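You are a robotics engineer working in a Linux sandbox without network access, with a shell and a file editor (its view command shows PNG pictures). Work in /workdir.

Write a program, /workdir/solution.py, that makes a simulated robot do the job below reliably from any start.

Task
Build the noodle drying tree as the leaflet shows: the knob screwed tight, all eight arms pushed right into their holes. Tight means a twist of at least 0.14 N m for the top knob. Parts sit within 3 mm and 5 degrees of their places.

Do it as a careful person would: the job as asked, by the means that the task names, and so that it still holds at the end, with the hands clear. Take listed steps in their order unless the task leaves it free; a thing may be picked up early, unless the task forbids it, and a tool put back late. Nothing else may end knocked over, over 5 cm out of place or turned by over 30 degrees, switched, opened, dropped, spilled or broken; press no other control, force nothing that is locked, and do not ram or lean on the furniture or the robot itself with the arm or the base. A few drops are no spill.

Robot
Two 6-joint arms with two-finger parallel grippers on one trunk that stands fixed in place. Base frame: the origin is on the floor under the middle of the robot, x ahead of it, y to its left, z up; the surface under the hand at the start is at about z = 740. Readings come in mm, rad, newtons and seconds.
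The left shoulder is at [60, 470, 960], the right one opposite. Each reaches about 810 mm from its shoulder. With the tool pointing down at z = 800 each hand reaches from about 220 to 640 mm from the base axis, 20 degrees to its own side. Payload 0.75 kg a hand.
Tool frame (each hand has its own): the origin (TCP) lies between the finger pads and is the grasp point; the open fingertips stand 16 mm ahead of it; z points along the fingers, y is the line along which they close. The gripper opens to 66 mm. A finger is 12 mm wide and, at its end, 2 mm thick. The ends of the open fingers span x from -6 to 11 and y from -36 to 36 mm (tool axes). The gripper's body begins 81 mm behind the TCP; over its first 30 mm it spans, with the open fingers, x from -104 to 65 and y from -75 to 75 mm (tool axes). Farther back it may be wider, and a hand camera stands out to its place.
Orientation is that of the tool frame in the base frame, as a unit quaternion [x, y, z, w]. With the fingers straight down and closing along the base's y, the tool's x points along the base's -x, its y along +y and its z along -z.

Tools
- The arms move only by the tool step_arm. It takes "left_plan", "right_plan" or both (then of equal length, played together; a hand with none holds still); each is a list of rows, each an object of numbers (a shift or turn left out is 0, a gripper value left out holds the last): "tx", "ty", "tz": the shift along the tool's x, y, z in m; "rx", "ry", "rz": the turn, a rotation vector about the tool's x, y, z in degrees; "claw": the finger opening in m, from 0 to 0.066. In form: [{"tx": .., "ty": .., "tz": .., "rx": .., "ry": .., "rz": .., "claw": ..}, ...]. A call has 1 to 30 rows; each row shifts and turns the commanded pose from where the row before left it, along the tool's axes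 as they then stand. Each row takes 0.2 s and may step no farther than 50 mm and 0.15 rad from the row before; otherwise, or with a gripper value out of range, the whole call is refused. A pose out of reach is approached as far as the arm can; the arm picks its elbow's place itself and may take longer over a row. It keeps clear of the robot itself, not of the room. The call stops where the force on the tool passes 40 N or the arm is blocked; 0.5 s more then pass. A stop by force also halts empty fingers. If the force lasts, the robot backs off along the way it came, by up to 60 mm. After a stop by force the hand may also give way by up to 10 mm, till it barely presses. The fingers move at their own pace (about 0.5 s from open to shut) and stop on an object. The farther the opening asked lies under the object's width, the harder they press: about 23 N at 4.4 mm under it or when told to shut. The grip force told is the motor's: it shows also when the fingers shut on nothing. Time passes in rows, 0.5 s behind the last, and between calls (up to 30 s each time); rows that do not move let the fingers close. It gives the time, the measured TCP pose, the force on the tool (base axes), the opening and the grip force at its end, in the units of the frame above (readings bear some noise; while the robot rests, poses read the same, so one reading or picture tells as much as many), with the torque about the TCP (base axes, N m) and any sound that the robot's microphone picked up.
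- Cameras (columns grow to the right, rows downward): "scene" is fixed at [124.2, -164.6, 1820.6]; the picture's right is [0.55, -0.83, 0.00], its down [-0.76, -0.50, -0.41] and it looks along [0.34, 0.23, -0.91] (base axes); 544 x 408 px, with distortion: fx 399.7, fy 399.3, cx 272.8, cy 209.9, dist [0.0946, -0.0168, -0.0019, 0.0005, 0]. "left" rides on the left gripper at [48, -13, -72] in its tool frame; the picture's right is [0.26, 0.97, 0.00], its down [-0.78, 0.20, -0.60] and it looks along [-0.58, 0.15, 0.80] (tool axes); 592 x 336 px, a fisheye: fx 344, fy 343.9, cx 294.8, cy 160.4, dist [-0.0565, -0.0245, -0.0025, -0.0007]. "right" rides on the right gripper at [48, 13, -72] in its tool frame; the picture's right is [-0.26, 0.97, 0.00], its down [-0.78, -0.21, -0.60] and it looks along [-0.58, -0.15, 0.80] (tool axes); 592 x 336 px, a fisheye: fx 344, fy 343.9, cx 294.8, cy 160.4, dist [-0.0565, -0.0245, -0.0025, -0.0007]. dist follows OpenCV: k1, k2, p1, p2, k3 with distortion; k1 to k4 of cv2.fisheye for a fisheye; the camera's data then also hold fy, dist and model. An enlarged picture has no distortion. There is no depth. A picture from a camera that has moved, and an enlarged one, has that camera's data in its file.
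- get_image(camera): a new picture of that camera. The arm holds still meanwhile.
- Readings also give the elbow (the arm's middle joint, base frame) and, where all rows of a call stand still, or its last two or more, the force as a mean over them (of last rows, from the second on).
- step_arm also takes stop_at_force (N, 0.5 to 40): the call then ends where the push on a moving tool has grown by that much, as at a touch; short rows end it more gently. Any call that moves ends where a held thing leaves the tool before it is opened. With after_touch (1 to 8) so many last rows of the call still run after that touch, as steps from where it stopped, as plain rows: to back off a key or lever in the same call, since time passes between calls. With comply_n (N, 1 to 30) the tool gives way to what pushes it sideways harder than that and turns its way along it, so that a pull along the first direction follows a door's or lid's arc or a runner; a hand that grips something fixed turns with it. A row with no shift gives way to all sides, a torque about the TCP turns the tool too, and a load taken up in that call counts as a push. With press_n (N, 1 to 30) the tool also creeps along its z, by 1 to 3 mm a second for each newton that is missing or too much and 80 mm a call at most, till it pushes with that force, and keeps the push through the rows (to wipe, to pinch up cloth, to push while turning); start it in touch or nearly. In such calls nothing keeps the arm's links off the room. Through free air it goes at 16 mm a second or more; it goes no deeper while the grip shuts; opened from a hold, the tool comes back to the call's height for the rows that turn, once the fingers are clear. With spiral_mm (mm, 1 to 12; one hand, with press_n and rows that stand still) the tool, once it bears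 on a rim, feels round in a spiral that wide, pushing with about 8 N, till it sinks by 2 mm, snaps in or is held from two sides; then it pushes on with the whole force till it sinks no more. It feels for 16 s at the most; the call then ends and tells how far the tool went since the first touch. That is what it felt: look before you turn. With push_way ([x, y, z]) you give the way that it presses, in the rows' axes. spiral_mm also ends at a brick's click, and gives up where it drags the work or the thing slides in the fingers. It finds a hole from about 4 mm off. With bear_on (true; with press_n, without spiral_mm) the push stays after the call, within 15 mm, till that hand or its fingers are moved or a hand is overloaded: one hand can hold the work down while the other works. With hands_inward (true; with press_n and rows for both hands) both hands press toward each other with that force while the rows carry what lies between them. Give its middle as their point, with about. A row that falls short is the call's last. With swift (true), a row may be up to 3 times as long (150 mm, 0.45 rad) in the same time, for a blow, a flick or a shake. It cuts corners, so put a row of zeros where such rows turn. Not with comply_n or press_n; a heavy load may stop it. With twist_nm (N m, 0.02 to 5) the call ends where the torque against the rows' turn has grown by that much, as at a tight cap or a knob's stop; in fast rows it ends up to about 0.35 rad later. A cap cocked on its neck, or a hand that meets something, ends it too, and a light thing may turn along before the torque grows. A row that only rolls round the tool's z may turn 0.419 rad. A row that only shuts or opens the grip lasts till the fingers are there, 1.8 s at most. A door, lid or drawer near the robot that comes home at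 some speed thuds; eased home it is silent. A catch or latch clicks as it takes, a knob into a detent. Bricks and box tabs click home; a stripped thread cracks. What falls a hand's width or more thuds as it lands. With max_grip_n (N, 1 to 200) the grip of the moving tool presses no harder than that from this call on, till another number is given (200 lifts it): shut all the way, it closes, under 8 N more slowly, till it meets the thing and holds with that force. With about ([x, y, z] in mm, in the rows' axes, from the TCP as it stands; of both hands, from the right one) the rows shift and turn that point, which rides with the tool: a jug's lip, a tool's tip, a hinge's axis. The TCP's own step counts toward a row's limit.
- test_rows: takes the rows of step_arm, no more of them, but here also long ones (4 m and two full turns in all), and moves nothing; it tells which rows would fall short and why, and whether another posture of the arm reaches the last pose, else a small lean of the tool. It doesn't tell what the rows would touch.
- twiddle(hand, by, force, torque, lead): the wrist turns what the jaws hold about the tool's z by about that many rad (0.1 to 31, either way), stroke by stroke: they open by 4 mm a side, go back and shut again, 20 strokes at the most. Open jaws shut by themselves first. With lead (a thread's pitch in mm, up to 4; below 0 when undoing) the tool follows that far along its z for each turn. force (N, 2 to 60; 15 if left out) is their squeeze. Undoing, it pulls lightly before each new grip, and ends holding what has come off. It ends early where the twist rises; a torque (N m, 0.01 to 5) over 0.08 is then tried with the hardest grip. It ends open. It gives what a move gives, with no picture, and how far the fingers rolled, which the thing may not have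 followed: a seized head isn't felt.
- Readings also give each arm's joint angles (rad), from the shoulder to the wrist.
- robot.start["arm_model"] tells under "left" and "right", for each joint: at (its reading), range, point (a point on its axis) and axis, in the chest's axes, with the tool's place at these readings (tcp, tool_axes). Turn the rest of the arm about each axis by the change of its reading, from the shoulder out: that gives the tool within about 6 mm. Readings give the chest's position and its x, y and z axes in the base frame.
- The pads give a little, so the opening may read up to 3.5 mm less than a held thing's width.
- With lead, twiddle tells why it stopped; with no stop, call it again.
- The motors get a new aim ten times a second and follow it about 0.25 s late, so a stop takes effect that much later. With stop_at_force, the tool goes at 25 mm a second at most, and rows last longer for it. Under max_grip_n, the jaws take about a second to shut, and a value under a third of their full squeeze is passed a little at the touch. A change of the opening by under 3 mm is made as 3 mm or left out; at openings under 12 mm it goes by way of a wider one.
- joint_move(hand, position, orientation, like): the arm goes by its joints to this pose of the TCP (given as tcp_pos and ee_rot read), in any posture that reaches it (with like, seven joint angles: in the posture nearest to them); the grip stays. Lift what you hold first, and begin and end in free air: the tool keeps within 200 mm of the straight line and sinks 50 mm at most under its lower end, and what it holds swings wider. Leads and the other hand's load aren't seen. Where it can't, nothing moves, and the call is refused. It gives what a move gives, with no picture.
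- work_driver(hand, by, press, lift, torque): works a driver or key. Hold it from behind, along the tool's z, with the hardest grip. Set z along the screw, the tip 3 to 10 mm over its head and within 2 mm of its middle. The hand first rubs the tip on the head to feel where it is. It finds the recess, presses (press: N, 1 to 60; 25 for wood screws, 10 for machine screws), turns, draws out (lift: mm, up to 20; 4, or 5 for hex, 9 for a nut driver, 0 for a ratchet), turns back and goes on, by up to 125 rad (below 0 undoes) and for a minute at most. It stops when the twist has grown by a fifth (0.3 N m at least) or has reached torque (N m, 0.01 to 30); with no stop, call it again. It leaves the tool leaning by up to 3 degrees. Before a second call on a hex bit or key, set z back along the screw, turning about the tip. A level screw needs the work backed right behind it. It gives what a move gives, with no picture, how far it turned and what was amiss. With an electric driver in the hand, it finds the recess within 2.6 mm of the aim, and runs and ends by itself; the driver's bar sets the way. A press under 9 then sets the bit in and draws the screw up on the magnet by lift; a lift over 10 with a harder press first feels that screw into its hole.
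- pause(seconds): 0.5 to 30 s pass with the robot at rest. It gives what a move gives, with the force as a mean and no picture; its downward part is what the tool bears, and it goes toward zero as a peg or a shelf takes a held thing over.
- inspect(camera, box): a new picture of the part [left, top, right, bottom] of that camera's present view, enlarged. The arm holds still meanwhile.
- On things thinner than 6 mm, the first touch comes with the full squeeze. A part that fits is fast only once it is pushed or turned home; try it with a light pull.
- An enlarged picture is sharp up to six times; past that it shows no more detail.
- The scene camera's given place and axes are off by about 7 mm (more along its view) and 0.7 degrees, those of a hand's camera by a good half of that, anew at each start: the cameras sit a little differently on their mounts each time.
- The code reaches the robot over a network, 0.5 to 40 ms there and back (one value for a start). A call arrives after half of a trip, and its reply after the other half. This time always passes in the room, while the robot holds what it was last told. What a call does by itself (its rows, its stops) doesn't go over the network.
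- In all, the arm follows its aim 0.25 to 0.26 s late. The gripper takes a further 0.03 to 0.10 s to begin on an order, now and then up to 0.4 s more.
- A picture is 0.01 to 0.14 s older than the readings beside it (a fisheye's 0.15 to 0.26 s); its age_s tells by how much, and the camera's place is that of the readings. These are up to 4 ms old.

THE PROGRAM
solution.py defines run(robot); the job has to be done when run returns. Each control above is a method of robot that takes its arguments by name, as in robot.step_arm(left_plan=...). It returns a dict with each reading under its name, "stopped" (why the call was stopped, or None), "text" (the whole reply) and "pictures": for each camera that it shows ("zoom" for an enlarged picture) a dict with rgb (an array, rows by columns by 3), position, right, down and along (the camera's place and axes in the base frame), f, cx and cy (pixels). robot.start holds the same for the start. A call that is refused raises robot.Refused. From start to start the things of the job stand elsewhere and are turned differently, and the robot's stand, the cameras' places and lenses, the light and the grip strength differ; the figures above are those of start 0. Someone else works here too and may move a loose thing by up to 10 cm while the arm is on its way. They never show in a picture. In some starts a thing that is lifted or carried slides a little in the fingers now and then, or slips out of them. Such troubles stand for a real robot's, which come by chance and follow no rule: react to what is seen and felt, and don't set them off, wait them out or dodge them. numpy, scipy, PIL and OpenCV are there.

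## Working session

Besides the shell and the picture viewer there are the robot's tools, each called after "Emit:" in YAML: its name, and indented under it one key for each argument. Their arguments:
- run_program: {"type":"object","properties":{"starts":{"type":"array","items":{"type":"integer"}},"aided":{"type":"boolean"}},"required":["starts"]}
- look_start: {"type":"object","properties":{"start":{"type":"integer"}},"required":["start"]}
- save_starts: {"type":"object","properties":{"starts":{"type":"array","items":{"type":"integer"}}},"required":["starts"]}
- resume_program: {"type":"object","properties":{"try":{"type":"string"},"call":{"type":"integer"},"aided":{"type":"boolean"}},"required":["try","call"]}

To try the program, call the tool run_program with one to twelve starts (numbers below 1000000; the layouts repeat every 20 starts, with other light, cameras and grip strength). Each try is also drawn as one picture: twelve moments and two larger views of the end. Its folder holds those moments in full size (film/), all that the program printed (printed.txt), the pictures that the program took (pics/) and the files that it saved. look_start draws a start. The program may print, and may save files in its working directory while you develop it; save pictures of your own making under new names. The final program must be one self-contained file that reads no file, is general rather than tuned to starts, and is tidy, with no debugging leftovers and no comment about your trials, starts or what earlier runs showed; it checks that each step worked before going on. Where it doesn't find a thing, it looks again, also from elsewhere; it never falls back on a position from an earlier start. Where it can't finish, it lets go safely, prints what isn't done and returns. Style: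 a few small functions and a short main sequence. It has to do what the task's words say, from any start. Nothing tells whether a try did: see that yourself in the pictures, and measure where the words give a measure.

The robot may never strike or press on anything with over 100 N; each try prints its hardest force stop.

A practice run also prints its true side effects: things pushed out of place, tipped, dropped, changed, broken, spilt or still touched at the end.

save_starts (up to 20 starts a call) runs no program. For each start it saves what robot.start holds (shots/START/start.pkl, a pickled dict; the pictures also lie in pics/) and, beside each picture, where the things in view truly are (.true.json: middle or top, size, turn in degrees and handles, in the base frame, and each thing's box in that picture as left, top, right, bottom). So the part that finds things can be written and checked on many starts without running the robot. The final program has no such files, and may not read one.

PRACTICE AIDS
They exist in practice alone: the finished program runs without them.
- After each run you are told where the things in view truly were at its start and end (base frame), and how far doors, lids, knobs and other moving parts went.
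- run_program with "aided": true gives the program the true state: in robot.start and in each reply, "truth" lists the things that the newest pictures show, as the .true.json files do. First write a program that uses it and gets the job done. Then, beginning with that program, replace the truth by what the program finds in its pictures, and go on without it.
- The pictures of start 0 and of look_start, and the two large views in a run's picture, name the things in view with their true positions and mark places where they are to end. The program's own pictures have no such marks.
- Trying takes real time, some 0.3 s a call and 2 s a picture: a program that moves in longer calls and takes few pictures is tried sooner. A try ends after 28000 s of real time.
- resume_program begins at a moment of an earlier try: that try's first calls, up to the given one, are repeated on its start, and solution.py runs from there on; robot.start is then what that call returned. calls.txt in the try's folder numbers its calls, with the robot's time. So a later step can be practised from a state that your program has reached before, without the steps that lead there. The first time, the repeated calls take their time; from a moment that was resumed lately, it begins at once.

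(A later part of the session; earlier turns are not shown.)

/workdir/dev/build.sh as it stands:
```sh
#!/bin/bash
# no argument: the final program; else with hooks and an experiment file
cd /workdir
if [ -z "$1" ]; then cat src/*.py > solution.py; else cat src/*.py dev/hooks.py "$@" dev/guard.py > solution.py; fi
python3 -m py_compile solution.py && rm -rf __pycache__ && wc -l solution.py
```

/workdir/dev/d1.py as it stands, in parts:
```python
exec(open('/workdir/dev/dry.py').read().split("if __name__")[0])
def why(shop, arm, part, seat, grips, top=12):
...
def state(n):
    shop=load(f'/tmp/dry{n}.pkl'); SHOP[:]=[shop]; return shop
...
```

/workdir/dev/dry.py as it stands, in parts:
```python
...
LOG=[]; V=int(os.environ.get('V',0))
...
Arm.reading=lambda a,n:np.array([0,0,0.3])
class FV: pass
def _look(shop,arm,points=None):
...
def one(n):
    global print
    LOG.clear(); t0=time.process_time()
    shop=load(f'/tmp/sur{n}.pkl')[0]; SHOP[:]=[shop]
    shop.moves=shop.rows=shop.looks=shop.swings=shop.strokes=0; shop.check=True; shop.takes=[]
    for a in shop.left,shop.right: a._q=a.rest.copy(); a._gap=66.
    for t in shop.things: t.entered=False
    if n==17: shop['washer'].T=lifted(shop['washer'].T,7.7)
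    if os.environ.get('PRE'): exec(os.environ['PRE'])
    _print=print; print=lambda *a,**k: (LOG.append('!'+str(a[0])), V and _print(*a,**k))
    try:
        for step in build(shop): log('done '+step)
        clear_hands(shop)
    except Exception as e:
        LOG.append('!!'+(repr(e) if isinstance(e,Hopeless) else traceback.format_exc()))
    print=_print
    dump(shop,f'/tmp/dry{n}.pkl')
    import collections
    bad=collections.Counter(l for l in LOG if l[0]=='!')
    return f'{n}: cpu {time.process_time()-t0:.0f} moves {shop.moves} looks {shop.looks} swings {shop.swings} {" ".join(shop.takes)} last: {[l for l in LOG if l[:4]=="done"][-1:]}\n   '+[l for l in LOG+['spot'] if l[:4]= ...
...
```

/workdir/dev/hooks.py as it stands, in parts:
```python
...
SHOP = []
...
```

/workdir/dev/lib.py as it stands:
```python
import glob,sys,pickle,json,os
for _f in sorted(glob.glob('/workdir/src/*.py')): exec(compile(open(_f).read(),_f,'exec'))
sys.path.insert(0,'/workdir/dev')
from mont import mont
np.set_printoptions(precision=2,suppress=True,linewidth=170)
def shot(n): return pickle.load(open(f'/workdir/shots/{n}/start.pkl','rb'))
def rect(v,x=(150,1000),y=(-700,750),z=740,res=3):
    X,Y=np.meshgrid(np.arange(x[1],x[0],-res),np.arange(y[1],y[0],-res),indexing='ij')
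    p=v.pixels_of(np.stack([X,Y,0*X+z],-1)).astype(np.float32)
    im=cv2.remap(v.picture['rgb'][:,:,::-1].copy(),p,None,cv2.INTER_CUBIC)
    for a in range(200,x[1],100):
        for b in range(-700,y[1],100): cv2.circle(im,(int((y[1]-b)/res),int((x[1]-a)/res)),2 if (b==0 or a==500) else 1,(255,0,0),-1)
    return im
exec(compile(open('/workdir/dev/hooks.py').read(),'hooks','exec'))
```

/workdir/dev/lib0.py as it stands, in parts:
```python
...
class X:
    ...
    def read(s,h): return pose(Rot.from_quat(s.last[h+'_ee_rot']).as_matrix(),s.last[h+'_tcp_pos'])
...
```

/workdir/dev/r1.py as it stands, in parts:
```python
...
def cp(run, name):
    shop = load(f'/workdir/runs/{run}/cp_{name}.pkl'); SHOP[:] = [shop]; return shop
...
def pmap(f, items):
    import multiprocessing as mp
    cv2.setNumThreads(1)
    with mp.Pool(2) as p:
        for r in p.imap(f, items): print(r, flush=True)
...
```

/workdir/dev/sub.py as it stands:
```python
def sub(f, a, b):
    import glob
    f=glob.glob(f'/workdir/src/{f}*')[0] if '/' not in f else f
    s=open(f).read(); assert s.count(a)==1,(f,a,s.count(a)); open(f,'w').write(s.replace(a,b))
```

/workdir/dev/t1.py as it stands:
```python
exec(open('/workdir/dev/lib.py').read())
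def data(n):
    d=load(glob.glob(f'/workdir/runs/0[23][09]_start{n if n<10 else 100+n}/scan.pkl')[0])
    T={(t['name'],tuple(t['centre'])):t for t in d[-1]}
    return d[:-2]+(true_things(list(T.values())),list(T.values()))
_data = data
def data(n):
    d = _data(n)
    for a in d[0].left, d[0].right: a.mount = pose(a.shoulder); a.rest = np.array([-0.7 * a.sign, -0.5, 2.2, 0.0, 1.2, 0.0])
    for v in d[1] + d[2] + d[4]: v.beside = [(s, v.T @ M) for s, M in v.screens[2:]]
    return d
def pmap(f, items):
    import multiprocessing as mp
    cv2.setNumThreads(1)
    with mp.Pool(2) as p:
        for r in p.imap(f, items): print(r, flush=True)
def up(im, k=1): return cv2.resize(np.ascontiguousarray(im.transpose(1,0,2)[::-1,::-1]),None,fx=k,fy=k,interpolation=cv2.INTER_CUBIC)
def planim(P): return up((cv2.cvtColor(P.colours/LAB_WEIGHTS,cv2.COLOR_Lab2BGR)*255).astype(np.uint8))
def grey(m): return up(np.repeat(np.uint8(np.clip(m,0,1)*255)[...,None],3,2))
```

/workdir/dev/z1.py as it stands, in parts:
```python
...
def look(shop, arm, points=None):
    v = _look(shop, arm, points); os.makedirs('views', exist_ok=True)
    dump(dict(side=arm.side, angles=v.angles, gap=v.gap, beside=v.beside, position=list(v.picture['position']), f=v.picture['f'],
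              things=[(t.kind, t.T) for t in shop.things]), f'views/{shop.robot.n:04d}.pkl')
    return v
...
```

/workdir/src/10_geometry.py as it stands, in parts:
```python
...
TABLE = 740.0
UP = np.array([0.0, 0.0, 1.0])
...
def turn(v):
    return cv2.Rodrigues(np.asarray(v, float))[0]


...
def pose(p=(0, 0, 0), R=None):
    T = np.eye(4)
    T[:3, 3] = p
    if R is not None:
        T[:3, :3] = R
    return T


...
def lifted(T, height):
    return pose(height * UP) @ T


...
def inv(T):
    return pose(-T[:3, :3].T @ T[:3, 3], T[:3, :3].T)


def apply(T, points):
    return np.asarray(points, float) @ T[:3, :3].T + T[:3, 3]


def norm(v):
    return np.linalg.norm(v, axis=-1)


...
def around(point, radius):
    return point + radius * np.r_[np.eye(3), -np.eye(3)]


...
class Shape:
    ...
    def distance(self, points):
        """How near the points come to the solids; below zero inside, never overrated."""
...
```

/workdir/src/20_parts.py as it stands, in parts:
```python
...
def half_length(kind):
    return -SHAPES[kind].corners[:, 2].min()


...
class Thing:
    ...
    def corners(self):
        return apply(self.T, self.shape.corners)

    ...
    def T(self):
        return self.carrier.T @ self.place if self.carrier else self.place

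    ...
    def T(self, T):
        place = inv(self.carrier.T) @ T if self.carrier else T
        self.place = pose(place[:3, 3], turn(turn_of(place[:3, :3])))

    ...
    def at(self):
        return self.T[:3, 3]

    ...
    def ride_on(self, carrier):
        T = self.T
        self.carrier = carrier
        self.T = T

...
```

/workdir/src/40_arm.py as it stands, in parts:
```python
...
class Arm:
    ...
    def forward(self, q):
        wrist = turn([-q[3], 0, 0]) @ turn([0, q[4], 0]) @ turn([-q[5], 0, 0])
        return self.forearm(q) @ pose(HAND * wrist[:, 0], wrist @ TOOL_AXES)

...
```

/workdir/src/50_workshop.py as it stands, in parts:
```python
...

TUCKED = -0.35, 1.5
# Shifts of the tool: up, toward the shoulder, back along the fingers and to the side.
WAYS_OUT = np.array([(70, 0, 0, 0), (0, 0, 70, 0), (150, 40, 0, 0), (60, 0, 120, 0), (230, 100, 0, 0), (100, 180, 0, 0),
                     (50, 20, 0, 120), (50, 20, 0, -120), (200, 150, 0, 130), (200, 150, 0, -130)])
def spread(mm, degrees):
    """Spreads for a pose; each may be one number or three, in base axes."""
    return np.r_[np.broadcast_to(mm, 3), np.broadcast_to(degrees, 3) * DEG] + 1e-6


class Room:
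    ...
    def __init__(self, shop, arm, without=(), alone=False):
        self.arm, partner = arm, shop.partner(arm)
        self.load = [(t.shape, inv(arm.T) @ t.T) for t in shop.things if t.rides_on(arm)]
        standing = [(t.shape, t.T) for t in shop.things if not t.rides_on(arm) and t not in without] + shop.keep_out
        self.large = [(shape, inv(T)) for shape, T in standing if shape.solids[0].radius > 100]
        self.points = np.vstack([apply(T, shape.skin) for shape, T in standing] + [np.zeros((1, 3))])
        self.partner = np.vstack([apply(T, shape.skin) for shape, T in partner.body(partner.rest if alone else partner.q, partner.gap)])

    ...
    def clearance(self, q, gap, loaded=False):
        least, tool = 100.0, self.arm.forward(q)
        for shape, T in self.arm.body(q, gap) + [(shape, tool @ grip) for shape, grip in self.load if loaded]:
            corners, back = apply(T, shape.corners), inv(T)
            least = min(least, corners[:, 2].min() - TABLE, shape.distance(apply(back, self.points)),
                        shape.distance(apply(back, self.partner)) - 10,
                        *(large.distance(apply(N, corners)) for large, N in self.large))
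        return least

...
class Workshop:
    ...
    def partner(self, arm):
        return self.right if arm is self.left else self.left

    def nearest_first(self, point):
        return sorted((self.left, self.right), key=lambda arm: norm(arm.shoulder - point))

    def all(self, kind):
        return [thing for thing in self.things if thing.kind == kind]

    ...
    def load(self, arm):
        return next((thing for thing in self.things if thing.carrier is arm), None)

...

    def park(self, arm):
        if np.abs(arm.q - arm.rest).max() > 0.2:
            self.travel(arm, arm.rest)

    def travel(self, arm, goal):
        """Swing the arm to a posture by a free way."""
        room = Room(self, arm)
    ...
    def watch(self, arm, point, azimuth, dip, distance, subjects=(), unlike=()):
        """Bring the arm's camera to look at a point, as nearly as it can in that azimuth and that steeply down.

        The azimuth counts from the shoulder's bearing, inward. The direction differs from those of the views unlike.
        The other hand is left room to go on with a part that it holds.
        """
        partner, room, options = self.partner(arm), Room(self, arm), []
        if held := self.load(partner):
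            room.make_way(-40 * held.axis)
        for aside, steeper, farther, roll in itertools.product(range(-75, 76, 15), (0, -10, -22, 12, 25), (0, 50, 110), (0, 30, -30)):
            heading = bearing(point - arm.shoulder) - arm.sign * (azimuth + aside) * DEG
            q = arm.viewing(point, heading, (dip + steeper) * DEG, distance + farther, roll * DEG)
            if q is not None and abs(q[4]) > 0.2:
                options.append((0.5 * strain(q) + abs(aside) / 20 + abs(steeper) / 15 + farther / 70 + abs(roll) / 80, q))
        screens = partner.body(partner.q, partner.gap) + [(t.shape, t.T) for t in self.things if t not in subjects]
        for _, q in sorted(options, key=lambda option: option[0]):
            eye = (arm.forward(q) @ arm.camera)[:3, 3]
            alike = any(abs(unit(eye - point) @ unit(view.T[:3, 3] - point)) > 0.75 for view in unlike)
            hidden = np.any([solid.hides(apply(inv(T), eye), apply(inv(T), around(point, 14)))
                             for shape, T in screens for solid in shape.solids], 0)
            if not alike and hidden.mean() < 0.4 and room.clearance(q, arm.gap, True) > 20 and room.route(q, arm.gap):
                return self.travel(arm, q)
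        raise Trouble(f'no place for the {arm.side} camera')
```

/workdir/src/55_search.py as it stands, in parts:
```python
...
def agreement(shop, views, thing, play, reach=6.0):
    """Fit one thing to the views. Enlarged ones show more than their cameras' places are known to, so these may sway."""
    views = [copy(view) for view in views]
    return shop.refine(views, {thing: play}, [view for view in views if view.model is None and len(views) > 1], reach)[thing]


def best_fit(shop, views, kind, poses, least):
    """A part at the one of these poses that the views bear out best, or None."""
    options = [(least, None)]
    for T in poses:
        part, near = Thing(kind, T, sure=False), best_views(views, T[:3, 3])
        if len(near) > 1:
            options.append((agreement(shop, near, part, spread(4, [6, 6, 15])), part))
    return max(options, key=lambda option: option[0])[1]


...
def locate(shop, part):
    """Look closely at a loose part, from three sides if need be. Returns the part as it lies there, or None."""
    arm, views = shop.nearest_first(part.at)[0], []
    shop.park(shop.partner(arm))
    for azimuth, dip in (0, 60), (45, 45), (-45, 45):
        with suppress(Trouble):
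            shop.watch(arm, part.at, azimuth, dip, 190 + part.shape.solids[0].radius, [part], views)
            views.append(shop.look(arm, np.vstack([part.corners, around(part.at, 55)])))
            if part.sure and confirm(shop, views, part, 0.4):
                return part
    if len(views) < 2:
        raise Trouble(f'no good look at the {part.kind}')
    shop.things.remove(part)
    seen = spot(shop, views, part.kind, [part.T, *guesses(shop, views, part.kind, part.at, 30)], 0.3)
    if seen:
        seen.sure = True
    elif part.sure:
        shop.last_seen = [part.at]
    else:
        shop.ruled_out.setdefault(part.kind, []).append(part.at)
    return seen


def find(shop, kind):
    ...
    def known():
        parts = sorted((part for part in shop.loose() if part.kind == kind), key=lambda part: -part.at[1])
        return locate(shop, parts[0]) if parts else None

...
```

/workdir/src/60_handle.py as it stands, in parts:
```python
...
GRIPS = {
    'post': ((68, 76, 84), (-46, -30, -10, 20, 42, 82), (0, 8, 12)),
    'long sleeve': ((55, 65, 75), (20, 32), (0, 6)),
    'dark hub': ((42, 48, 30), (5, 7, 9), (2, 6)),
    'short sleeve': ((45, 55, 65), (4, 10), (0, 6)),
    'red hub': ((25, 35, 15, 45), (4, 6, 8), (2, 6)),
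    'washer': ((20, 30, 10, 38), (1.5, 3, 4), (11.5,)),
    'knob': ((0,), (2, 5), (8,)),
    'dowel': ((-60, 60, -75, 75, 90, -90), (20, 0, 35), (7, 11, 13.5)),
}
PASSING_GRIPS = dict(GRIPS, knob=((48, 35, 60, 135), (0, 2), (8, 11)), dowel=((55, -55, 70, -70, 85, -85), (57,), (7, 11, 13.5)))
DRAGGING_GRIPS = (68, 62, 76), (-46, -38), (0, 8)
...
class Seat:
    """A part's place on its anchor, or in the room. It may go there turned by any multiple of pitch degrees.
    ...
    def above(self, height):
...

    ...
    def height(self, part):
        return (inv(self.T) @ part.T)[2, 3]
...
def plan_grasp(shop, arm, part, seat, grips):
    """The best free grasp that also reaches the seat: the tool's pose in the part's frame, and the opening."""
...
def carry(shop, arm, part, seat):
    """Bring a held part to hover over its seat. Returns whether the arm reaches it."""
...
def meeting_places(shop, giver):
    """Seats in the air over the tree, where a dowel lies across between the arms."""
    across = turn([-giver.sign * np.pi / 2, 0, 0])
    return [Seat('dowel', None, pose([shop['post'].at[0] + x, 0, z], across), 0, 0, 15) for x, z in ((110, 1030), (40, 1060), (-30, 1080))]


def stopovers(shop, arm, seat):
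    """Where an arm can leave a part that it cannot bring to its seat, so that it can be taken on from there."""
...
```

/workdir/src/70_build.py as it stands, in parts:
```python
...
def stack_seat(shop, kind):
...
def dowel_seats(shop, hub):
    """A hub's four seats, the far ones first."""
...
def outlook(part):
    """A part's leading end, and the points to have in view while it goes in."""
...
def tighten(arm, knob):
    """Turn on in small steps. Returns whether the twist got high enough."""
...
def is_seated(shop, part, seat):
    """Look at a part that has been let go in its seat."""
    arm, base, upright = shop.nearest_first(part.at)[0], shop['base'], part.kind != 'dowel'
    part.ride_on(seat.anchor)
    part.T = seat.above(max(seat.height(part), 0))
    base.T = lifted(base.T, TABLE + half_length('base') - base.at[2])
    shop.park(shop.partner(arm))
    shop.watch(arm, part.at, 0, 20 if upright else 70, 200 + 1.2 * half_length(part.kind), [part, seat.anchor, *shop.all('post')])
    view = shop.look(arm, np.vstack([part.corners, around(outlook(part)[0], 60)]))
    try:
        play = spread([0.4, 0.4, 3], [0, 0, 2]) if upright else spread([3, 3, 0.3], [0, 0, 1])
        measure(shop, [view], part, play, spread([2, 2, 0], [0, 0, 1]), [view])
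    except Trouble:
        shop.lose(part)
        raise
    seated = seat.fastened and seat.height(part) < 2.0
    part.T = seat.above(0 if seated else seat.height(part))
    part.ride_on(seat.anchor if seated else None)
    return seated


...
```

```bash
cd /workdir && python3 - <<'EOF'
import sys; sys.path.insert(0,'dev')
from sub import sub
sub('55','''def best_fit(shop''','''def likeliest(shop, views, part, poses, play):
    """Fit a part from the one of these poses that the views bear out best. Returns how well they do."""
    options = []
    for part.T in poses:
        options.append((agreement(shop, views, part, play), part.T))
    share, part.T = max(options, key=lambda option: option[0])
    return share


def best_fit(shop''')
sub('70','''    """Look at a part that has been let go in its seat."""
    arm, base, upright = shop.nearest_first(part.at)[0], shop['base'], part.kind != 'dowel'
    part.ride_on(seat.anchor)
    part.T = seat.above(max(seat.height(part), 0))
    base.T = lifted(base.T, TABLE + half_length('base') - base.at[2])
    shop.park(shop.partner(arm))
    shop.watch(arm, part.at, 0, 20 if upright else 70, 200 + 1.2 * half_length(part.kind), [part, seat.anchor, *shop.all('post')])
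    view = shop.look(arm, np.vstack([part.corners, around(outlook(part)[0], 60)]))
    try:
''','''    """Look at a part that has been let go in its seat. It may have stayed where the hand left it, or slid on."""
    arm, base, upright = shop.nearest_first(part.at)[0], shop['base'], part.kind != 'dowel'
    part.ride_on(seat.anchor)
    base.T = lifted(base.T, TABLE + half_length('base') - base.at[2])
    poses = [seat.above(height) for height in np.arange(0, max(seat.height(part), 0) + 5, 5)]
    points = np.vstack([apply(T, part.shape.corners) for T in poses])
    shop.park(shop.partner(arm))
    shop.watch(arm, points.mean(0), 0, 20 if upright else 70, 200 + 0.6 * np.ptp(points @ part.axis), [part, seat.anchor, *shop.all('post')])
    view = shop.look(arm, np.vstack([points, around(apply(poses[0], -half_length(part.kind) * UP), 60)]))
    likeliest(shop, [view], part, poses, spread(2, [0.5, 0.5, 2]))
    part.T = min(poses, key=lambda T: norm(T[:3, 3] - part.at))
    try:
''')
sub('60',"(57,), (7, 11, 13.5)))","(28, 20), (7, 11, 13.5)))")
sub('60','''    across = turn([-giver.sign * np.pi / 2, 0, 0])
    return [Seat('dowel', None, pose([shop['post'].at[0] + x, 0, z], across), 0, 0, 15) for x, z in ((110, 1030), (40, 1060), (-30, 1080))]
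''','''    return [Seat('dowel', None, pose([shop['post'].at[0] + x, 0, z], turn([side * giver.sign * np.pi / 2, 0, 0])), 0, 0, 15)
            for side in (-1, 1) for x, z in ((110, 1030), (40, 1060), (-30, 1080))]
''')
sub('50','''        for _, q in sorted(options, key=lambda option: option[0]):
            eye''','''        for most_hidden, (_, q) in itertools.product((0.4, 0.7), sorted(options, key=lambda option: option[0])):
            eye''')
sub('50','hidden.mean() < 0.4','hidden.mean() < most_hidden')
sub('55','''    if len(views) < 2:
        raise''','''    if len(views) < 2 and part.sure:
        raise''')
sub('55','key=lambda part: -part.at[1])','key=lambda part: (not part.sure, -part.at[1]))')
sub('50','''    def park(self, arm):
        if np.abs(arm.q - arm.rest).max() > 0.2:
            self.travel(arm, arm.rest)
''','''    def park(self, arm):
        """Put an arm out of the way; one that holds a part stays over the table."""
        rest = HOLDING if self.load(arm) else arm.rest
        if np.abs(arm.q - rest).max() > 0.2:
            self.travel(arm, rest)
''')
sub('50','''TUCKED = -0.35, 1.5
''','''TUCKED = -0.35, 1.5
HOLDING = np.array([0.0, -0.2, 1.85, 0.0, 1.3, 0.0])
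''')
EOF
cat > /tmp/q6.py <<'EOF'
exec(open('/workdir/dev/r1.py').read())
shop=cp('042_start7',9)
for q in shop.left.rest,HOLDING,[0,-.1,1.7,0,1.3,0]: print(shop.left.forward(np.array(q))[:3,2:].T)
EOF
python3 /tmp/q6.py; python3 dev/t6.py
```

```text
[[   0.19    0.16   -0.97]
 [ 253.81  635.06 1020.77]]
[[   0.2     0.     -0.98]
 [ 395.49  471.51 1048.06]]
[[   0.24    0.     -0.97]
 [ 436.51  471.5  1063.97]]
0 | 1 1.1 90/90 | 1 0.6 11/12 | 0 1.0 9/10 | 0 1.5 0/0 | 0 0.1 5/0 | 0 1.3 90/90 | 0 0.4 0/0 dz 0.8 n=8 edge 326.0 t=27
1 | 1 -0.2 90/90 | 1 -0.4 0/0 | 1 -0.3 0/0 | 0 0.9 0/0 | 1 -1.4 6/0 | 1 -0.1 0/0 | 0 -0.6 90/90 dz 0.5 n=8 edge 282.0 t=26
2 | 0 -0.4 90/90 | 0 -0.6 0/0 | 0 -0.4 0/0 | 0 1.3 0/0 | 0 0.0 0/0 | 0 1.0 0/0 | 0 0.6 0/0 dz 0.6 n=8 edge 234.0 t=27
3 | 1 0.6 90/90 | 1 -0.4 0/0 | 1 -0.2 0/0 | 0 1.6 0/0 | 1 0.6 0/0 | 0 1.0 0/0 | 1 0.4 0/0 dz -0.2 n=8 edge 222.0 t=28
4 | 1 1.7 90/90 | 0 -0.4 0/0 | 0 -0.6 0/0 | 0 1.7 0/0 | 0 1.2 0/0 | 1 0.9 4/0 | 0 1.1 0/0 dz 0.6 n=8 edge 230.0 t=27
5 | 1 0.7 90/90 | 1 -0.7 0/0 | 2 0.2 0/0 | 2 0.7 0/0 | 2 -0.2 0/0 | 2 1.1 0/0 | 2 0.2 0/0 dz 0.4 n=8 edge 278.0 t=29
6 | 0 -0.1 90/90 | 1 -0.8 0/0 | 1 -0.7 0/0 | 0 0.5 0/0 | 1 -1.9 9/0 | 3 -2.0 90/90 | 0 0.3 0/0 dz 1.2 n=8 edge 282.0 t=28
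7 | 1 0.5 90/90 | 2 -0.7 16/15 | 2 -0.4 0/0 | 0 -0.1 0/0 | 1 -0.0 0/0 | 2 1.3 0/0 | 1 0.1 0/0 dz 0.3 n=8 edge 282.0 t=28
8 | 1 -0.2 90/90 | 2 0.1 0/0 | 2 -0.2 0/0 | 2 0.6 0/0 | 2 -0.9 0/0 | 2 -1.2 0/0 | 3 0.2 0/0 dz 0.2 n=8 edge 286.0 t=26
9 | 1 0.8 90/90 | 1 -0.2 15/14 | 0 -0.6 0/0 | 0 0.6 0/0 | 0 0.1 0/0 | 1 0.3 17/18 | 1 -0.1 0/0 dz -0.4 n=8 edge 234.0 t=26
10 | 1 0.3 90/90 | 1 0.4 12/11 | 1 0.3 0/0 | 1 1.4 0/0 | 1 0.6 0/0 | 2 -0.5 0/0 | 1 0.5 0/0 dz 0.8 n=8 edge 234.0 t=25
11 | 1 0.3 90/90 | 2 0.2 0/0 | 2 -0.6 0/0 | 1 0.6 0/0 | 2 0.4 0/0 | 3 -0.2 0/0 | 2 0.2 0/0 dz 1.1 n=8 edge 182.0 t=26
12 | 1 0.8 90/90 | 1 -0.1 0/0 | 1 -0.0 0/0 | 0 1.4 0/0 | 1 0.7 0/0 | 2 1.0 0/0 | 2 0.3 0/0 dz 0.8 n=8 edge 278.0 t=27
13 | 1 0.4 90/90 | 1 -0.2 0/0 | 1 0.3 0/0 | 2 2.1 0/0 | 1 0.6 0/0 | 1 1.1 0/0 | 1 0.1 0/0 dz 0.6 n=8 edge 282.0 t=27
14 | 0 1.2 90/90 | 1 -0.0 0/0 | 1 0.6 9/11 | 1 1.4 0/0 | 1 1.1 4/0 | 2 2.1 0/0 | 1 0.7 0/0 dz 0.3 n=8 edge 278.0 t=27
15 | 1 0.7 90/90 | 1 -0.4 0/0 | 1 -0.0 0/0 | 1 1.1 0/0 | 1 1.2 12/12 | 2 0.8 0/0 | 1 0.6 0/0 dz 0.7 n=8 edge 226.0 t=27
16 | 1 0.9 90/90 | 1 0.4 0/0 | 0 1.0 0/0 | 0 1.3 0/0 | 0 0.4 0/0 | 1 0.7 0/0 | 0 -0.4 90/90 dz 0.5 n=8 edge 282.0 t=26
17 | 1 1.5 90/90 | 1 0.0 0/0 | 1 1.3 11/12 | 1 1.7 0/0 | 11 -7.2 0/0 | 1 2.2 0/0 | 0 0.9 0/0 dz 0.7 n=8 edge 334.0 t=27
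18 | 1 1.2 90/90 | 1 -0.8 0/0 | 2 0.2 0/0 | 1 0.9 0/0 | 1 0.3 17/16 | 1 1.0 0/0 | 1 0.7 0/0 dz 0.2 n=8 edge 270.0 t=25
19 | 2 0.8 90/90 | 0 0.1 0/0 | 0 -0.2 0/0 | 0 0.4 0/0 | 0 0.4 0/0 | 1 -0.3 0/0 | 0 -0.2 0/0 dz 0.7 n=8 edge 226.0 t=25
```

```bash
cd /workdir && python3 - <<'EOF'
import sys; sys.path.insert(0,'dev')
from sub import sub
sub('dev/dry.py','class FV: pass','class FV: model=None\ndef tighten(arm,knob): return True\ndef likeliest(shop,views,part,poses,play): part.T=poses[0]; return 1')
sub('dev/dry.py',"    if n==17:","    D=np.mean([t.at for t in shop.all('dowel')],0)-shop['base'].at; th=load(f'/tmp/sur{n}.pkl')[5]; D-=np.mean([t.at for t in th if t.kind=='dowel'],0)-[t.at for t in th if t.kind=='base'][0]\n    if norm(D)>8: LOG.append(f'!dowels off {D}')\n    if n==17:")
EOF
time STOP=1 python3 dev/dry.py
```

```text
0: cpu 41 moves 356 looks 137 swings 165 lpo lpo llo lda lsh lre lwa lkn rdo rdo ldo rdo rdo rdo ldo rdo rdo rdo last: ['done last check of the arms']
   spot [563.44  56.13 756.  ] -> [413.44  86.13 756.  ] L 522 R 659 []
1: cpu 40 moves 382 looks 143 swings 179 lpo lkn lpo llo lda lsh lre lwa lkn rdo ldo rdo rdo ldo rdo rdo rdo ldo rdo rdo last: ['done last check of the arms']
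   spot [557.14 122.33 756.  ] -> [377.14 122.33 756.  ] L 471 R 672 ['knob']
2: cpu 19 moves 176 looks 58 swings 84 lpo rpo llo lda lsh lre lwa lkn rkn last: ['done washer']
   spot [470.8  -38.22 756.  ] -> [340.8  -48.22 756.  ] L 589 R 507 []
   1x !Trying again: no place for the left camera.
   1x !  at mount>seat_part>sight>watch
   1x !!Hopeless('stop')
3: cpu 39 moves 346 looks 136 swings 161 lpo lpo llo lda lsh lre lwa lkn rdo ldo rdo rdo rdo ldo rdo rdo rdo last: ['done last check of the arms']
   spot [438.43  76.74 756.  ] -> [338.43  66.74 756.  ] L 490 R 605 []
4: cpu 49 moves 358 looks 137 swings 167 lpo lpo llo lda lsh lre lwa lkn ldo rdo rdo ldo rdo rdo rdo ldo rdo rdo last: ['done last check of the arms']
   spot [479.26  84.26 756.  ] -> [339.26  64.26 756.  ] L 493 R 603 []
5: cpu 23 moves 178 looks 58 swings 86 lpo rpo llo lda lsh lre lwa lkn rkn last: ['done washer']
   spot [491.14 -71.6  756.  ] -> [381.14 -71.6  756.  ] L 630 R 512 []
   1x !Trying again: no place for the left camera.
   1x !  at mount>seat_part>sight>watch
   1x !!Hopeless('stop')
6: cpu 40 moves 354 looks 137 swings 165 lpo lpo llo lda lsh lre lwa lkn ldo rdo rdo ldo rdo rdo rdo ldo rdo rdo last: ['done last check of the arms']
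   spot [509.52  65.15 756.  ] -> [379.52  95.15 756.  ] L 493 R 649 []
7: cpu 20 moves 177 looks 58 swings 86 lpo rpo llo lda lsh lre lwa lkn rkn last: ['done washer']
   spot [579.28  -8.18 756.  ] -> [359.28 -48.18 756.  ] L 598 R 517 []
   1x !Trying again: no place for the left camera.
   1x !  at mount>seat_part>sight>watch
   1x !!Hopeless('stop')
8: cpu 53 moves 243 looks 73 swings 102 lpo rpo llo lda lsh lre lwa lwa lwa lwa lwa lwa lwa lwa last: ['done red hub']
   spot [495.88 -92.81 756.  ] -> [365.88 -82.81 756.  ] L 632 R 493 []
   1x !!Hopeless('it did not work out in many tries')
9: cpu 37 moves 345 looks 136 swings 161 lpo lpo llo lda lsh lre lwa lkn rdo rdo rdo rdo rdo rdo ldo rdo rdo last: ['done last check of the arms']
   spot [479.88  17.34 756.  ] -> [339.88  27.34 756.  ] L 524 R 571 []
10: cpu 42 moves 352 looks 137 swings 163 lpo lpo llo lda lsh lre lwa lkn rdo ldo rdo rdo rdo rdo rdo ldo rdo rdo last: ['done last check of the arms']
   spot [450.67  21.41 756.  ] -> [350.67  71.41 756.  ] L 493 R 615 []
11: cpu 44 moves 352 looks 137 swings 163 lpo lpo llo lda lsh lre lwa lkn rdo rdo rdo ldo rdo rdo rdo ldo rdo rdo last: ['done last check of the arms']
   spot [458.12   2.26 756.  ] -> [338.12  32.26 756.  ] L 519 R 574 []
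12: cpu 44 moves 358 looks 137 swings 169 lpo lpo llo lda lsh lre lwa lkn rdo rdo rdo ldo rdo rdo rdo ldo rdo rdo last: ['done last check of the arms']
   spot [589.7   33.78 756.  ] -> [369.7   53.78 756.  ] L 519 R 608 []
13: cpu 43 moves 353 looks 137 swings 163 lpo lpo llo lda lsh lre lwa lkn rdo rdo rdo ldo rdo rdo rdo ldo rdo rdo last: ['done last check of the arms']
   spot [499.75  35.97 756.  ] -> [369.75  45.97 756.  ] L 525 R 602 []
14: cpu 50 moves 355 looks 137 swings 165 lpo lpo llo lda lsh lre lwa lkn rdo rdo ldo rdo rdo rdo ldo rdo rdo rdo last: ['done last check of the arms']
   spot [508.58  19.88 756.  ] -> [378.58  59.88 756.  ] L 519 R 618 []
15: cpu 46 moves 346 looks 136 swings 161 lpo lpo llo lda lsh lre lwa lkn rdo rdo ldo rdo rdo rdo rdo rdo rdo last: ['done last check of the arms']
   spot [426.07  32.97 756.  ] -> [336.07  42.97 756.  ] L 509 R 583 []
16: cpu 26 moves 166 looks 58 swings 75 lpo lpo llo lda lsh lre lwa lkn lkn last: ['done washer']
   spot [501.14  38.31 756.  ] -> [391.14  58.31 756.  ] L 528 R 624 []
   1x !Trying again: no place for the right camera.
   1x !  at mount>seat_part>sight>watch
   1x !!Hopeless('stop')
17: cpu 28 moves 182 looks 65 swings 82 lpo lpo llo lda lsh lre lwa lkn rdo last: ['done knob']
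   spot [517.66  74.33 756.  ] -> [417.66  84.33 756.  ] L 526 R 660 []
   1x !Trying again: the dowel cannot change hands.
   1x !  at mount>seat_part>hand_over
   1x !!Hopeless('stop')
18: cpu 87 moves 347 looks 136 swings 163 lpo lpo llo lda lsh lre lwa lkn rdo rdo ldo rdo rdo rdo rdo rdo rdo last: ['done last check of the arms']
   spot [480.71  32.21 756.  ] -> [370.71  52.21 756.  ] L 521 R 608 []
19: cpu 23 moves 178 looks 58 swings 86 lpo rpo llo lda lsh lre lwa lkn rkn last: ['done washer']
   spot [441.31 -40.31 756.  ] -> [341.31 -50.31 756.  ] L 591 R 505 []
   1x !Trying again: no place for the left camera.
   1x !  at mount>seat_part>sight>watch
   1x !!Hopeless('stop')
real	7m20.375s
user	13m12.978s
sys	0m0.811s
```

```bash
cd /workdir && python3 - <<'EOF'
import sys; sys.path.insert(0,'dev')
from sub import sub
sub('50','''        for most_hidden, (_, q) in''','''        spots = [p for p in around(point, 14) if all(shape.distance(apply(inv(T), [p])) > 1 for shape, T in screens)] + [point + 14 * UP]
        for most_hidden, (_, q) in''')
sub('50','apply(inv(T), around(point, 14)))','apply(inv(T), spots))')
sub('50','(0.4, 0.7)','(0.3, 0.7)')
sub('dev/dry.py','part.T=poses[0]; return 1',"part.T=poses[-1 if part.kind=='knob' and not part.carrier.kind=='x' and SHOP[0].strokes==0 else 0]; return 1")
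EOF
V=1 STOP=1 python3 dev/dry.py 8 17 2>&1 | cut -c1-150 | tail -60
```

```text
8: cpu 63 moves 245 looks 73 swings 104 lpo rpo llo lda lsh lre lwa lwa lwa lwa lwa lwa lwa lwa last: ['done red hub']
   spot [495.88 -92.81 756.  ] -> [365.88 -82.81 756.  ] L 632 R 493 []
   1x !!Hopeless('it did not work out in many tries')
17: cpu 29 moves 182 looks 65 swings 82 lpo lpo llo lda lsh lre lwa lkn rdo last: ['done knob']
   spot [517.66  74.33 756.  ] -> [417.66  84.33 756.  ] L 526 R 660 []
   1x !Trying again: the dowel cannot change hands.
   1x !  at mount>seat_part>hand_over
   1x !!Hopeless('stop')
take post left lean 68 h -39 open 30.0 cpu 1
done post
spot [517.66  74.33 756.  ] -> [417.66  84.33 756.  ] L 526 R 660 []
take post left lean 68 h -42 open 30.0 cpu 3
spot [417.66  84.33 756.  ] -> [417.66  84.33 756.  ] L 526 R 660 []
take long sleeve left lean 65 h 24 open 48.0 cpu 5
done long sleeve
take dark hub left lean 42 h 9 open 66.0 cpu 10
done dark hub
take short sleeve left lean 45 h 7 open 48.0 cpu 12
done short sleeve
take red hub left lean 25 h 8 open 66.0 cpu 15
done red hub
take washer left lean 20 h 16 open 56.0 cpu 18
done washer
take knob left lean 0 h 10 open 46.0 cpu 20
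done knob
take dowel right lean 70 h 26 open 25.0 cpu 24
Trying again: the dowel cannot change hands.
!  at mount>seat_part>hand_over
take post left lean 68 h -3 open 30.0 cpu 1
done post
spot [495.88 -92.81 756.  ] -> [365.88 -82.81 756.  ] L 632 R 493 []
take post right lean 68 h -42 open 30.0 cpu 4
spot [365.88 -82.81 756.  ] -> [365.88 -82.81 756.  ] L 632 R 493 []
take long sleeve left lean 65 h 24 open 48.0 cpu 5
done long sleeve
take dark hub left lean 42 h 9 open 66.0 cpu 9
done dark hub
take short sleeve left lean 45 h 7 open 48.0 cpu 12
done short sleeve
take red hub left lean 25 h 8 open 66.0 cpu 15
done red hub
take washer left lean 10 h 15 open 56.0 cpu 20
take washer left lean 10 h 16 open 49.0 cpu 26
take washer left lean 10 h 16 open 49.0 cpu 32
take washer left lean 10 h 16 open 49.0 cpu 38
take washer left lean 10 h 16 open 49.0 cpu 44
take washer left lean 10 h 16 open 49.0 cpu 50
take washer left lean 10 h 16 open 49.0 cpu 56
take washer left lean 10 h 16 open 49.0 cpu 62
```

```bash
cd /workdir && cat > /tmp/q7.py <<'EOF'
exec(open('/workdir/dev/d1.py').read())
shop=state(8); w=shop['washer']; print(w.at,w.carrier, w.axis); seat=stack_seat(shop,'washer')
for arm in shop.left,shop.right:
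    print(arm.side, plan_grasp(shop,arm,w,seat,GRIPS['washer']))
    why(shop,arm,w,seat,GRIPS['washer'],5)
print([ (p.T[:3,3]) for p in stopovers(shop,shop.left,seat)])
shop=state(17); giver=shop.right; part=shop.load(giver); seat=dowel_seats(shop,'dark hub')[0]
print(seat.T, inv(part.place))
for m in meeting_places(shop,giver):
    ok=carry(shop,giver,part,m); print(m.T[:3,3],ok,giver.T[:3,2])
    if ok: why(shop,shop.left,part,seat,GRIPS['dowel'],6)
EOF
python3 /tmp/q7.py
```

```text
[350.02  39.97 742.97] None [-0.01  0.01  1.  ]
left None
left washer [350.02  39.97 742.97] options 288 reachable 234
   lean 10 h 4 d 12 az 240 flip 0 clear 1.6 path 8.7 seatings 0 []
   lean 10 h 4 d 12 az 210 flip 0 clear 1.5 path 9.8 seatings 0 []
   lean 10 h 4 d 12 az 45 flip 0 clear 1.5 path 6.0 seatings 0 []
   lean 10 h 4 d 12 az 255 flip 0 clear 1.5 path 5.2 seatings 0 []
   lean 10 h 4 d 12 az 60 flip 0 clear 1.4 path 14.9 seatings 0 []
right None
right washer [350.02  39.97 742.97] options 288 reachable 132
   lean 10 h 4 d 12 az 180 flip 0 clear 1.3 path 4.5 seatings 23 [3.9, 3.7, 3.8, 3.9]
   lean 10 h 4 d 12 az 90 flip 0 clear 1.3 path 13.1 seatings 23 [3.9, 3.7, 3.8, 3.9]
   lean 10 h 4 d 12 az 165 flip 0 clear 1.2 path 12.3 seatings 23 [3.9, 3.7, 3.8, 3.9]
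   lean 10 h 4 d 12 az 105 flip 0 clear 1.2 path 11.9 seatings 23 [3.9, 3.7, 3.8, 3.9]
   lean 10 h 4 d 12 az 150 flip 0 clear 1.2 path 5.0 seatings 23 [3.9, 3.7, 3.8, 3.9]
[array([500. , -20. , 744.5]), array([500. ,  10. , 744.5]), array([350. , 100. , 744.5]), array([350. , 130. , 744.5]), array([560. ,  10. , 744.5]), array([320. , 160. , 744.5])]
[[  0.    -0.     1.   499.66]
 [ -0.     1.     0.    84.48]
 [ -1.    -0.     0.   884.  ]
 [  0.     0.     0.     1.  ]] [[ 0.35 -0.01  0.94 -8.22]
 [ 0.   -1.   -0.01  0.14]
 [ 0.94  0.   -0.35 26.32]
 [ 0.    0.    0.    1.  ]]
[ 527.66    0.   1030.  ] True [ 0.66  0.35 -0.67]
left dowel [ 527.66    0.   1030.  ] options 1188 reachable 231
   lean 60 h 35 d 11 az 30 flip 1 clear 10.6 path 10.6 seatings 0 []
   lean 60 h 35 d 7 az 30 flip 1 clear 10.6 path 10.6 seatings 0 []
   lean 60 h 35 d 14 az 30 flip 1 clear 10.6 path 10.6 seatings 0 []
   lean -60 h 35 d 14 az 210 flip 1 clear 1.6 path 2.4 seatings 0 []
   lean -60 h 35 d 11 az 210 flip 1 clear 1.6 path 1.6 seatings 0 []
   lean -60 h 35 d 7 az 210 flip 1 clear 0.9 path 1.6 seatings 0 []
[ 457.66    0.   1060.  ] True [ 0.46  0.35 -0.82]
left dowel [ 457.66   -0.   1060.  ] options 1188 reachable 300
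   lean 60 h 35 d 7 az 30 flip 1 clear 10.6 path 10.6 seatings 0 []
   lean 60 h 35 d 14 az 30 flip 1 clear 10.6 path 10.6 seatings 0 []
   lean 60 h 35 d 11 az 30 flip 1 clear 10.6 path 10.6 seatings 0 []
   lean 60 h 35 d 7 az 315 flip 1 clear 5.4 path 6.0 seatings 0 []
   lean 60 h 35 d 11 az 315 flip 1 clear 5.4 path 8.2 seatings 0 []
   lean 60 h 35 d 14 az 315 flip 1 clear 5.4 path 8.5 seatings 0 []
[ 387.66    0.   1080.  ] True [ 0.46  0.35 -0.82]
left dowel [ 387.66    0.   1080.  ] options 1188 reachable 365
   lean 60 h 35 d 11 az 30 flip 1 clear 10.6 path 10.6 seatings 0 []
   lean 60 h 35 d 14 az 30 flip 1 clear 10.6 path 10.6 seatings 0 []
   lean 60 h 35 d 7 az 30 flip 1 clear 10.6 path 10.6 seatings 0 []
   lean 60 h 35 d 7 az 45 flip 1 clear 6.6 path 6.6 seatings 0 []
   lean 60 h 35 d 11 az 45 flip 1 clear 6.6 path 7.5 seatings 0 []
   lean 60 h 35 d 14 az 45 flip 1 clear 6.6 path 7.9 seatings 0 []
[ 527.66    0.   1030.  ] False [ 0.46  0.35 -0.82]
[ 457.66    0.   1060.  ] False [ 0.46  0.35 -0.82]
[ 387.66    0.   1080.  ] True [ 0.94 -0.35  0.01]
left dowel [ 387.66    0.   1080.  ] options 1188 reachable 365
   lean -60 h 0 d 14 az 270 flip 0 clear -13.1 path -8.2 seatings 0 []
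   lean 60 h 35 d 14 az 105 flip 0 clear -13.5 path -11.3 seatings 0 []
   lean -60 h 0 d 11 az 270 flip 0 clear -14.0 path -9.1 seatings 0 []
   lean 60 h 35 d 11 az 105 flip 0 clear -14.4 path -11.3 seatings 0 []
   lean 60 h 20 d 7 az 105 flip 0 clear -14.5 path -12.8 seatings 0 []
   lean 60 h 35 d 7 az 105 flip 0 clear -14.6 path -11.6 seatings 0 []
```

```bash
cd /workdir && python3 - <<'EOF'
import sys; sys.path.insert(0,'dev')
from sub import sub
sub('60',"(20, 0, 35), (7, 11, 13.5))","(20, 0, 35, 50), (7, 11, 13.5))")
sub('60',"(1.5, 3, 4), (11.5,)","(1.5, 3, 4, 5), (11.5,)")
sub('60',"((55, -55, 70, -70, 85, -85), (28, 20)","((55, -55, 62, -62, 70, -70, 85, -85), (28, 20)")
sub('50','''        self.load = [(t.shape''','''        self.floor = min([TABLE] + [t.corners[:, 2].min() for t in without])
        self.load = [(t.shape''')
sub('50','corners[:, 2].min() - TABLE, shape','corners[:, 2].min() - self.floor, shape')
EOF
time STOP=1 python3 dev/dry.py 2 8 16 17 0 1
```

```text
2: cpu 43 moves 360 looks 141 swings 171 lpo rpo llo lda lsh lre lwa lkn rkn rdo rdo ldo rdo rdo rdo rdo rdo rdo last: ['done last check of the arms']
   spot [470.8  -38.22 756.  ] -> [340.8  -48.22 756.  ] L 589 R 507 []
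8: cpu 47 moves 350 looks 141 swings 161 lpo rpo llo lda lsh lre lwa lkn rkn rdo rdo rdo rdo rdo ldo rdo rdo rdo last: ['done last check of the arms']
   spot [495.88 -92.81 756.  ] -> [365.88 -82.81 756.  ] L 632 R 493 []
16: cpu 42 moves 367 looks 143 swings 170 lpo lpo llo lda lsh lre lwa lkn lkn rdo rdo ldo rdo rdo rdo ldo rdo rdo ldo rdo last: ['done last check of the arms']
   spot [501.14  38.31 756.  ] -> [391.14  58.31 756.  ] L 528 R 624 []
17: cpu 42 moves 365 looks 138 swings 170 lpo lpo llo lda lsh lre lwa lkn rdo ldo rdo rdo ldo rdo rdo rdo ldo rdo rdo last: ['done last check of the arms']
   spot [517.66  74.33 756.  ] -> [417.66  84.33 756.  ] L 526 R 660 []
0: cpu 42 moves 352 looks 137 swings 163 lpo lpo llo lda lsh lre lwa lkn rdo rdo ldo rdo rdo rdo ldo rdo rdo rdo last: ['done last check of the arms']
   spot [563.44  56.13 756.  ] -> [413.44  86.13 756.  ] L 522 R 659 []
1: cpu 45 moves 382 looks 143 swings 179 lpo lkn lpo llo lda lsh lre lwa lkn rdo ldo rdo rdo ldo rdo rdo rdo ldo rdo rdo last: ['done last check of the arms']
   spot [557.14 122.33 756.  ] -> [377.14 122.33 756.  ] L 471 R 672 ['knob']
real	2m16.249s
user	4m22.070s
sys	0m0.363s
```

```bash
cd /workdir && cat >> dev/z1.py <<'EOF'
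import builtins
def print(*a, file=None, **k):
    if file: return builtins.print(*a, file=file, **k)
    with open('log.txt', 'a') as f: builtins.print(*a, file=f, **k)
    if str(a[0]).startswith('Stopped'): builtins.print(*a)
EOF
dev/build.sh dev/z1.py
```

```text
2003 solution.py
```

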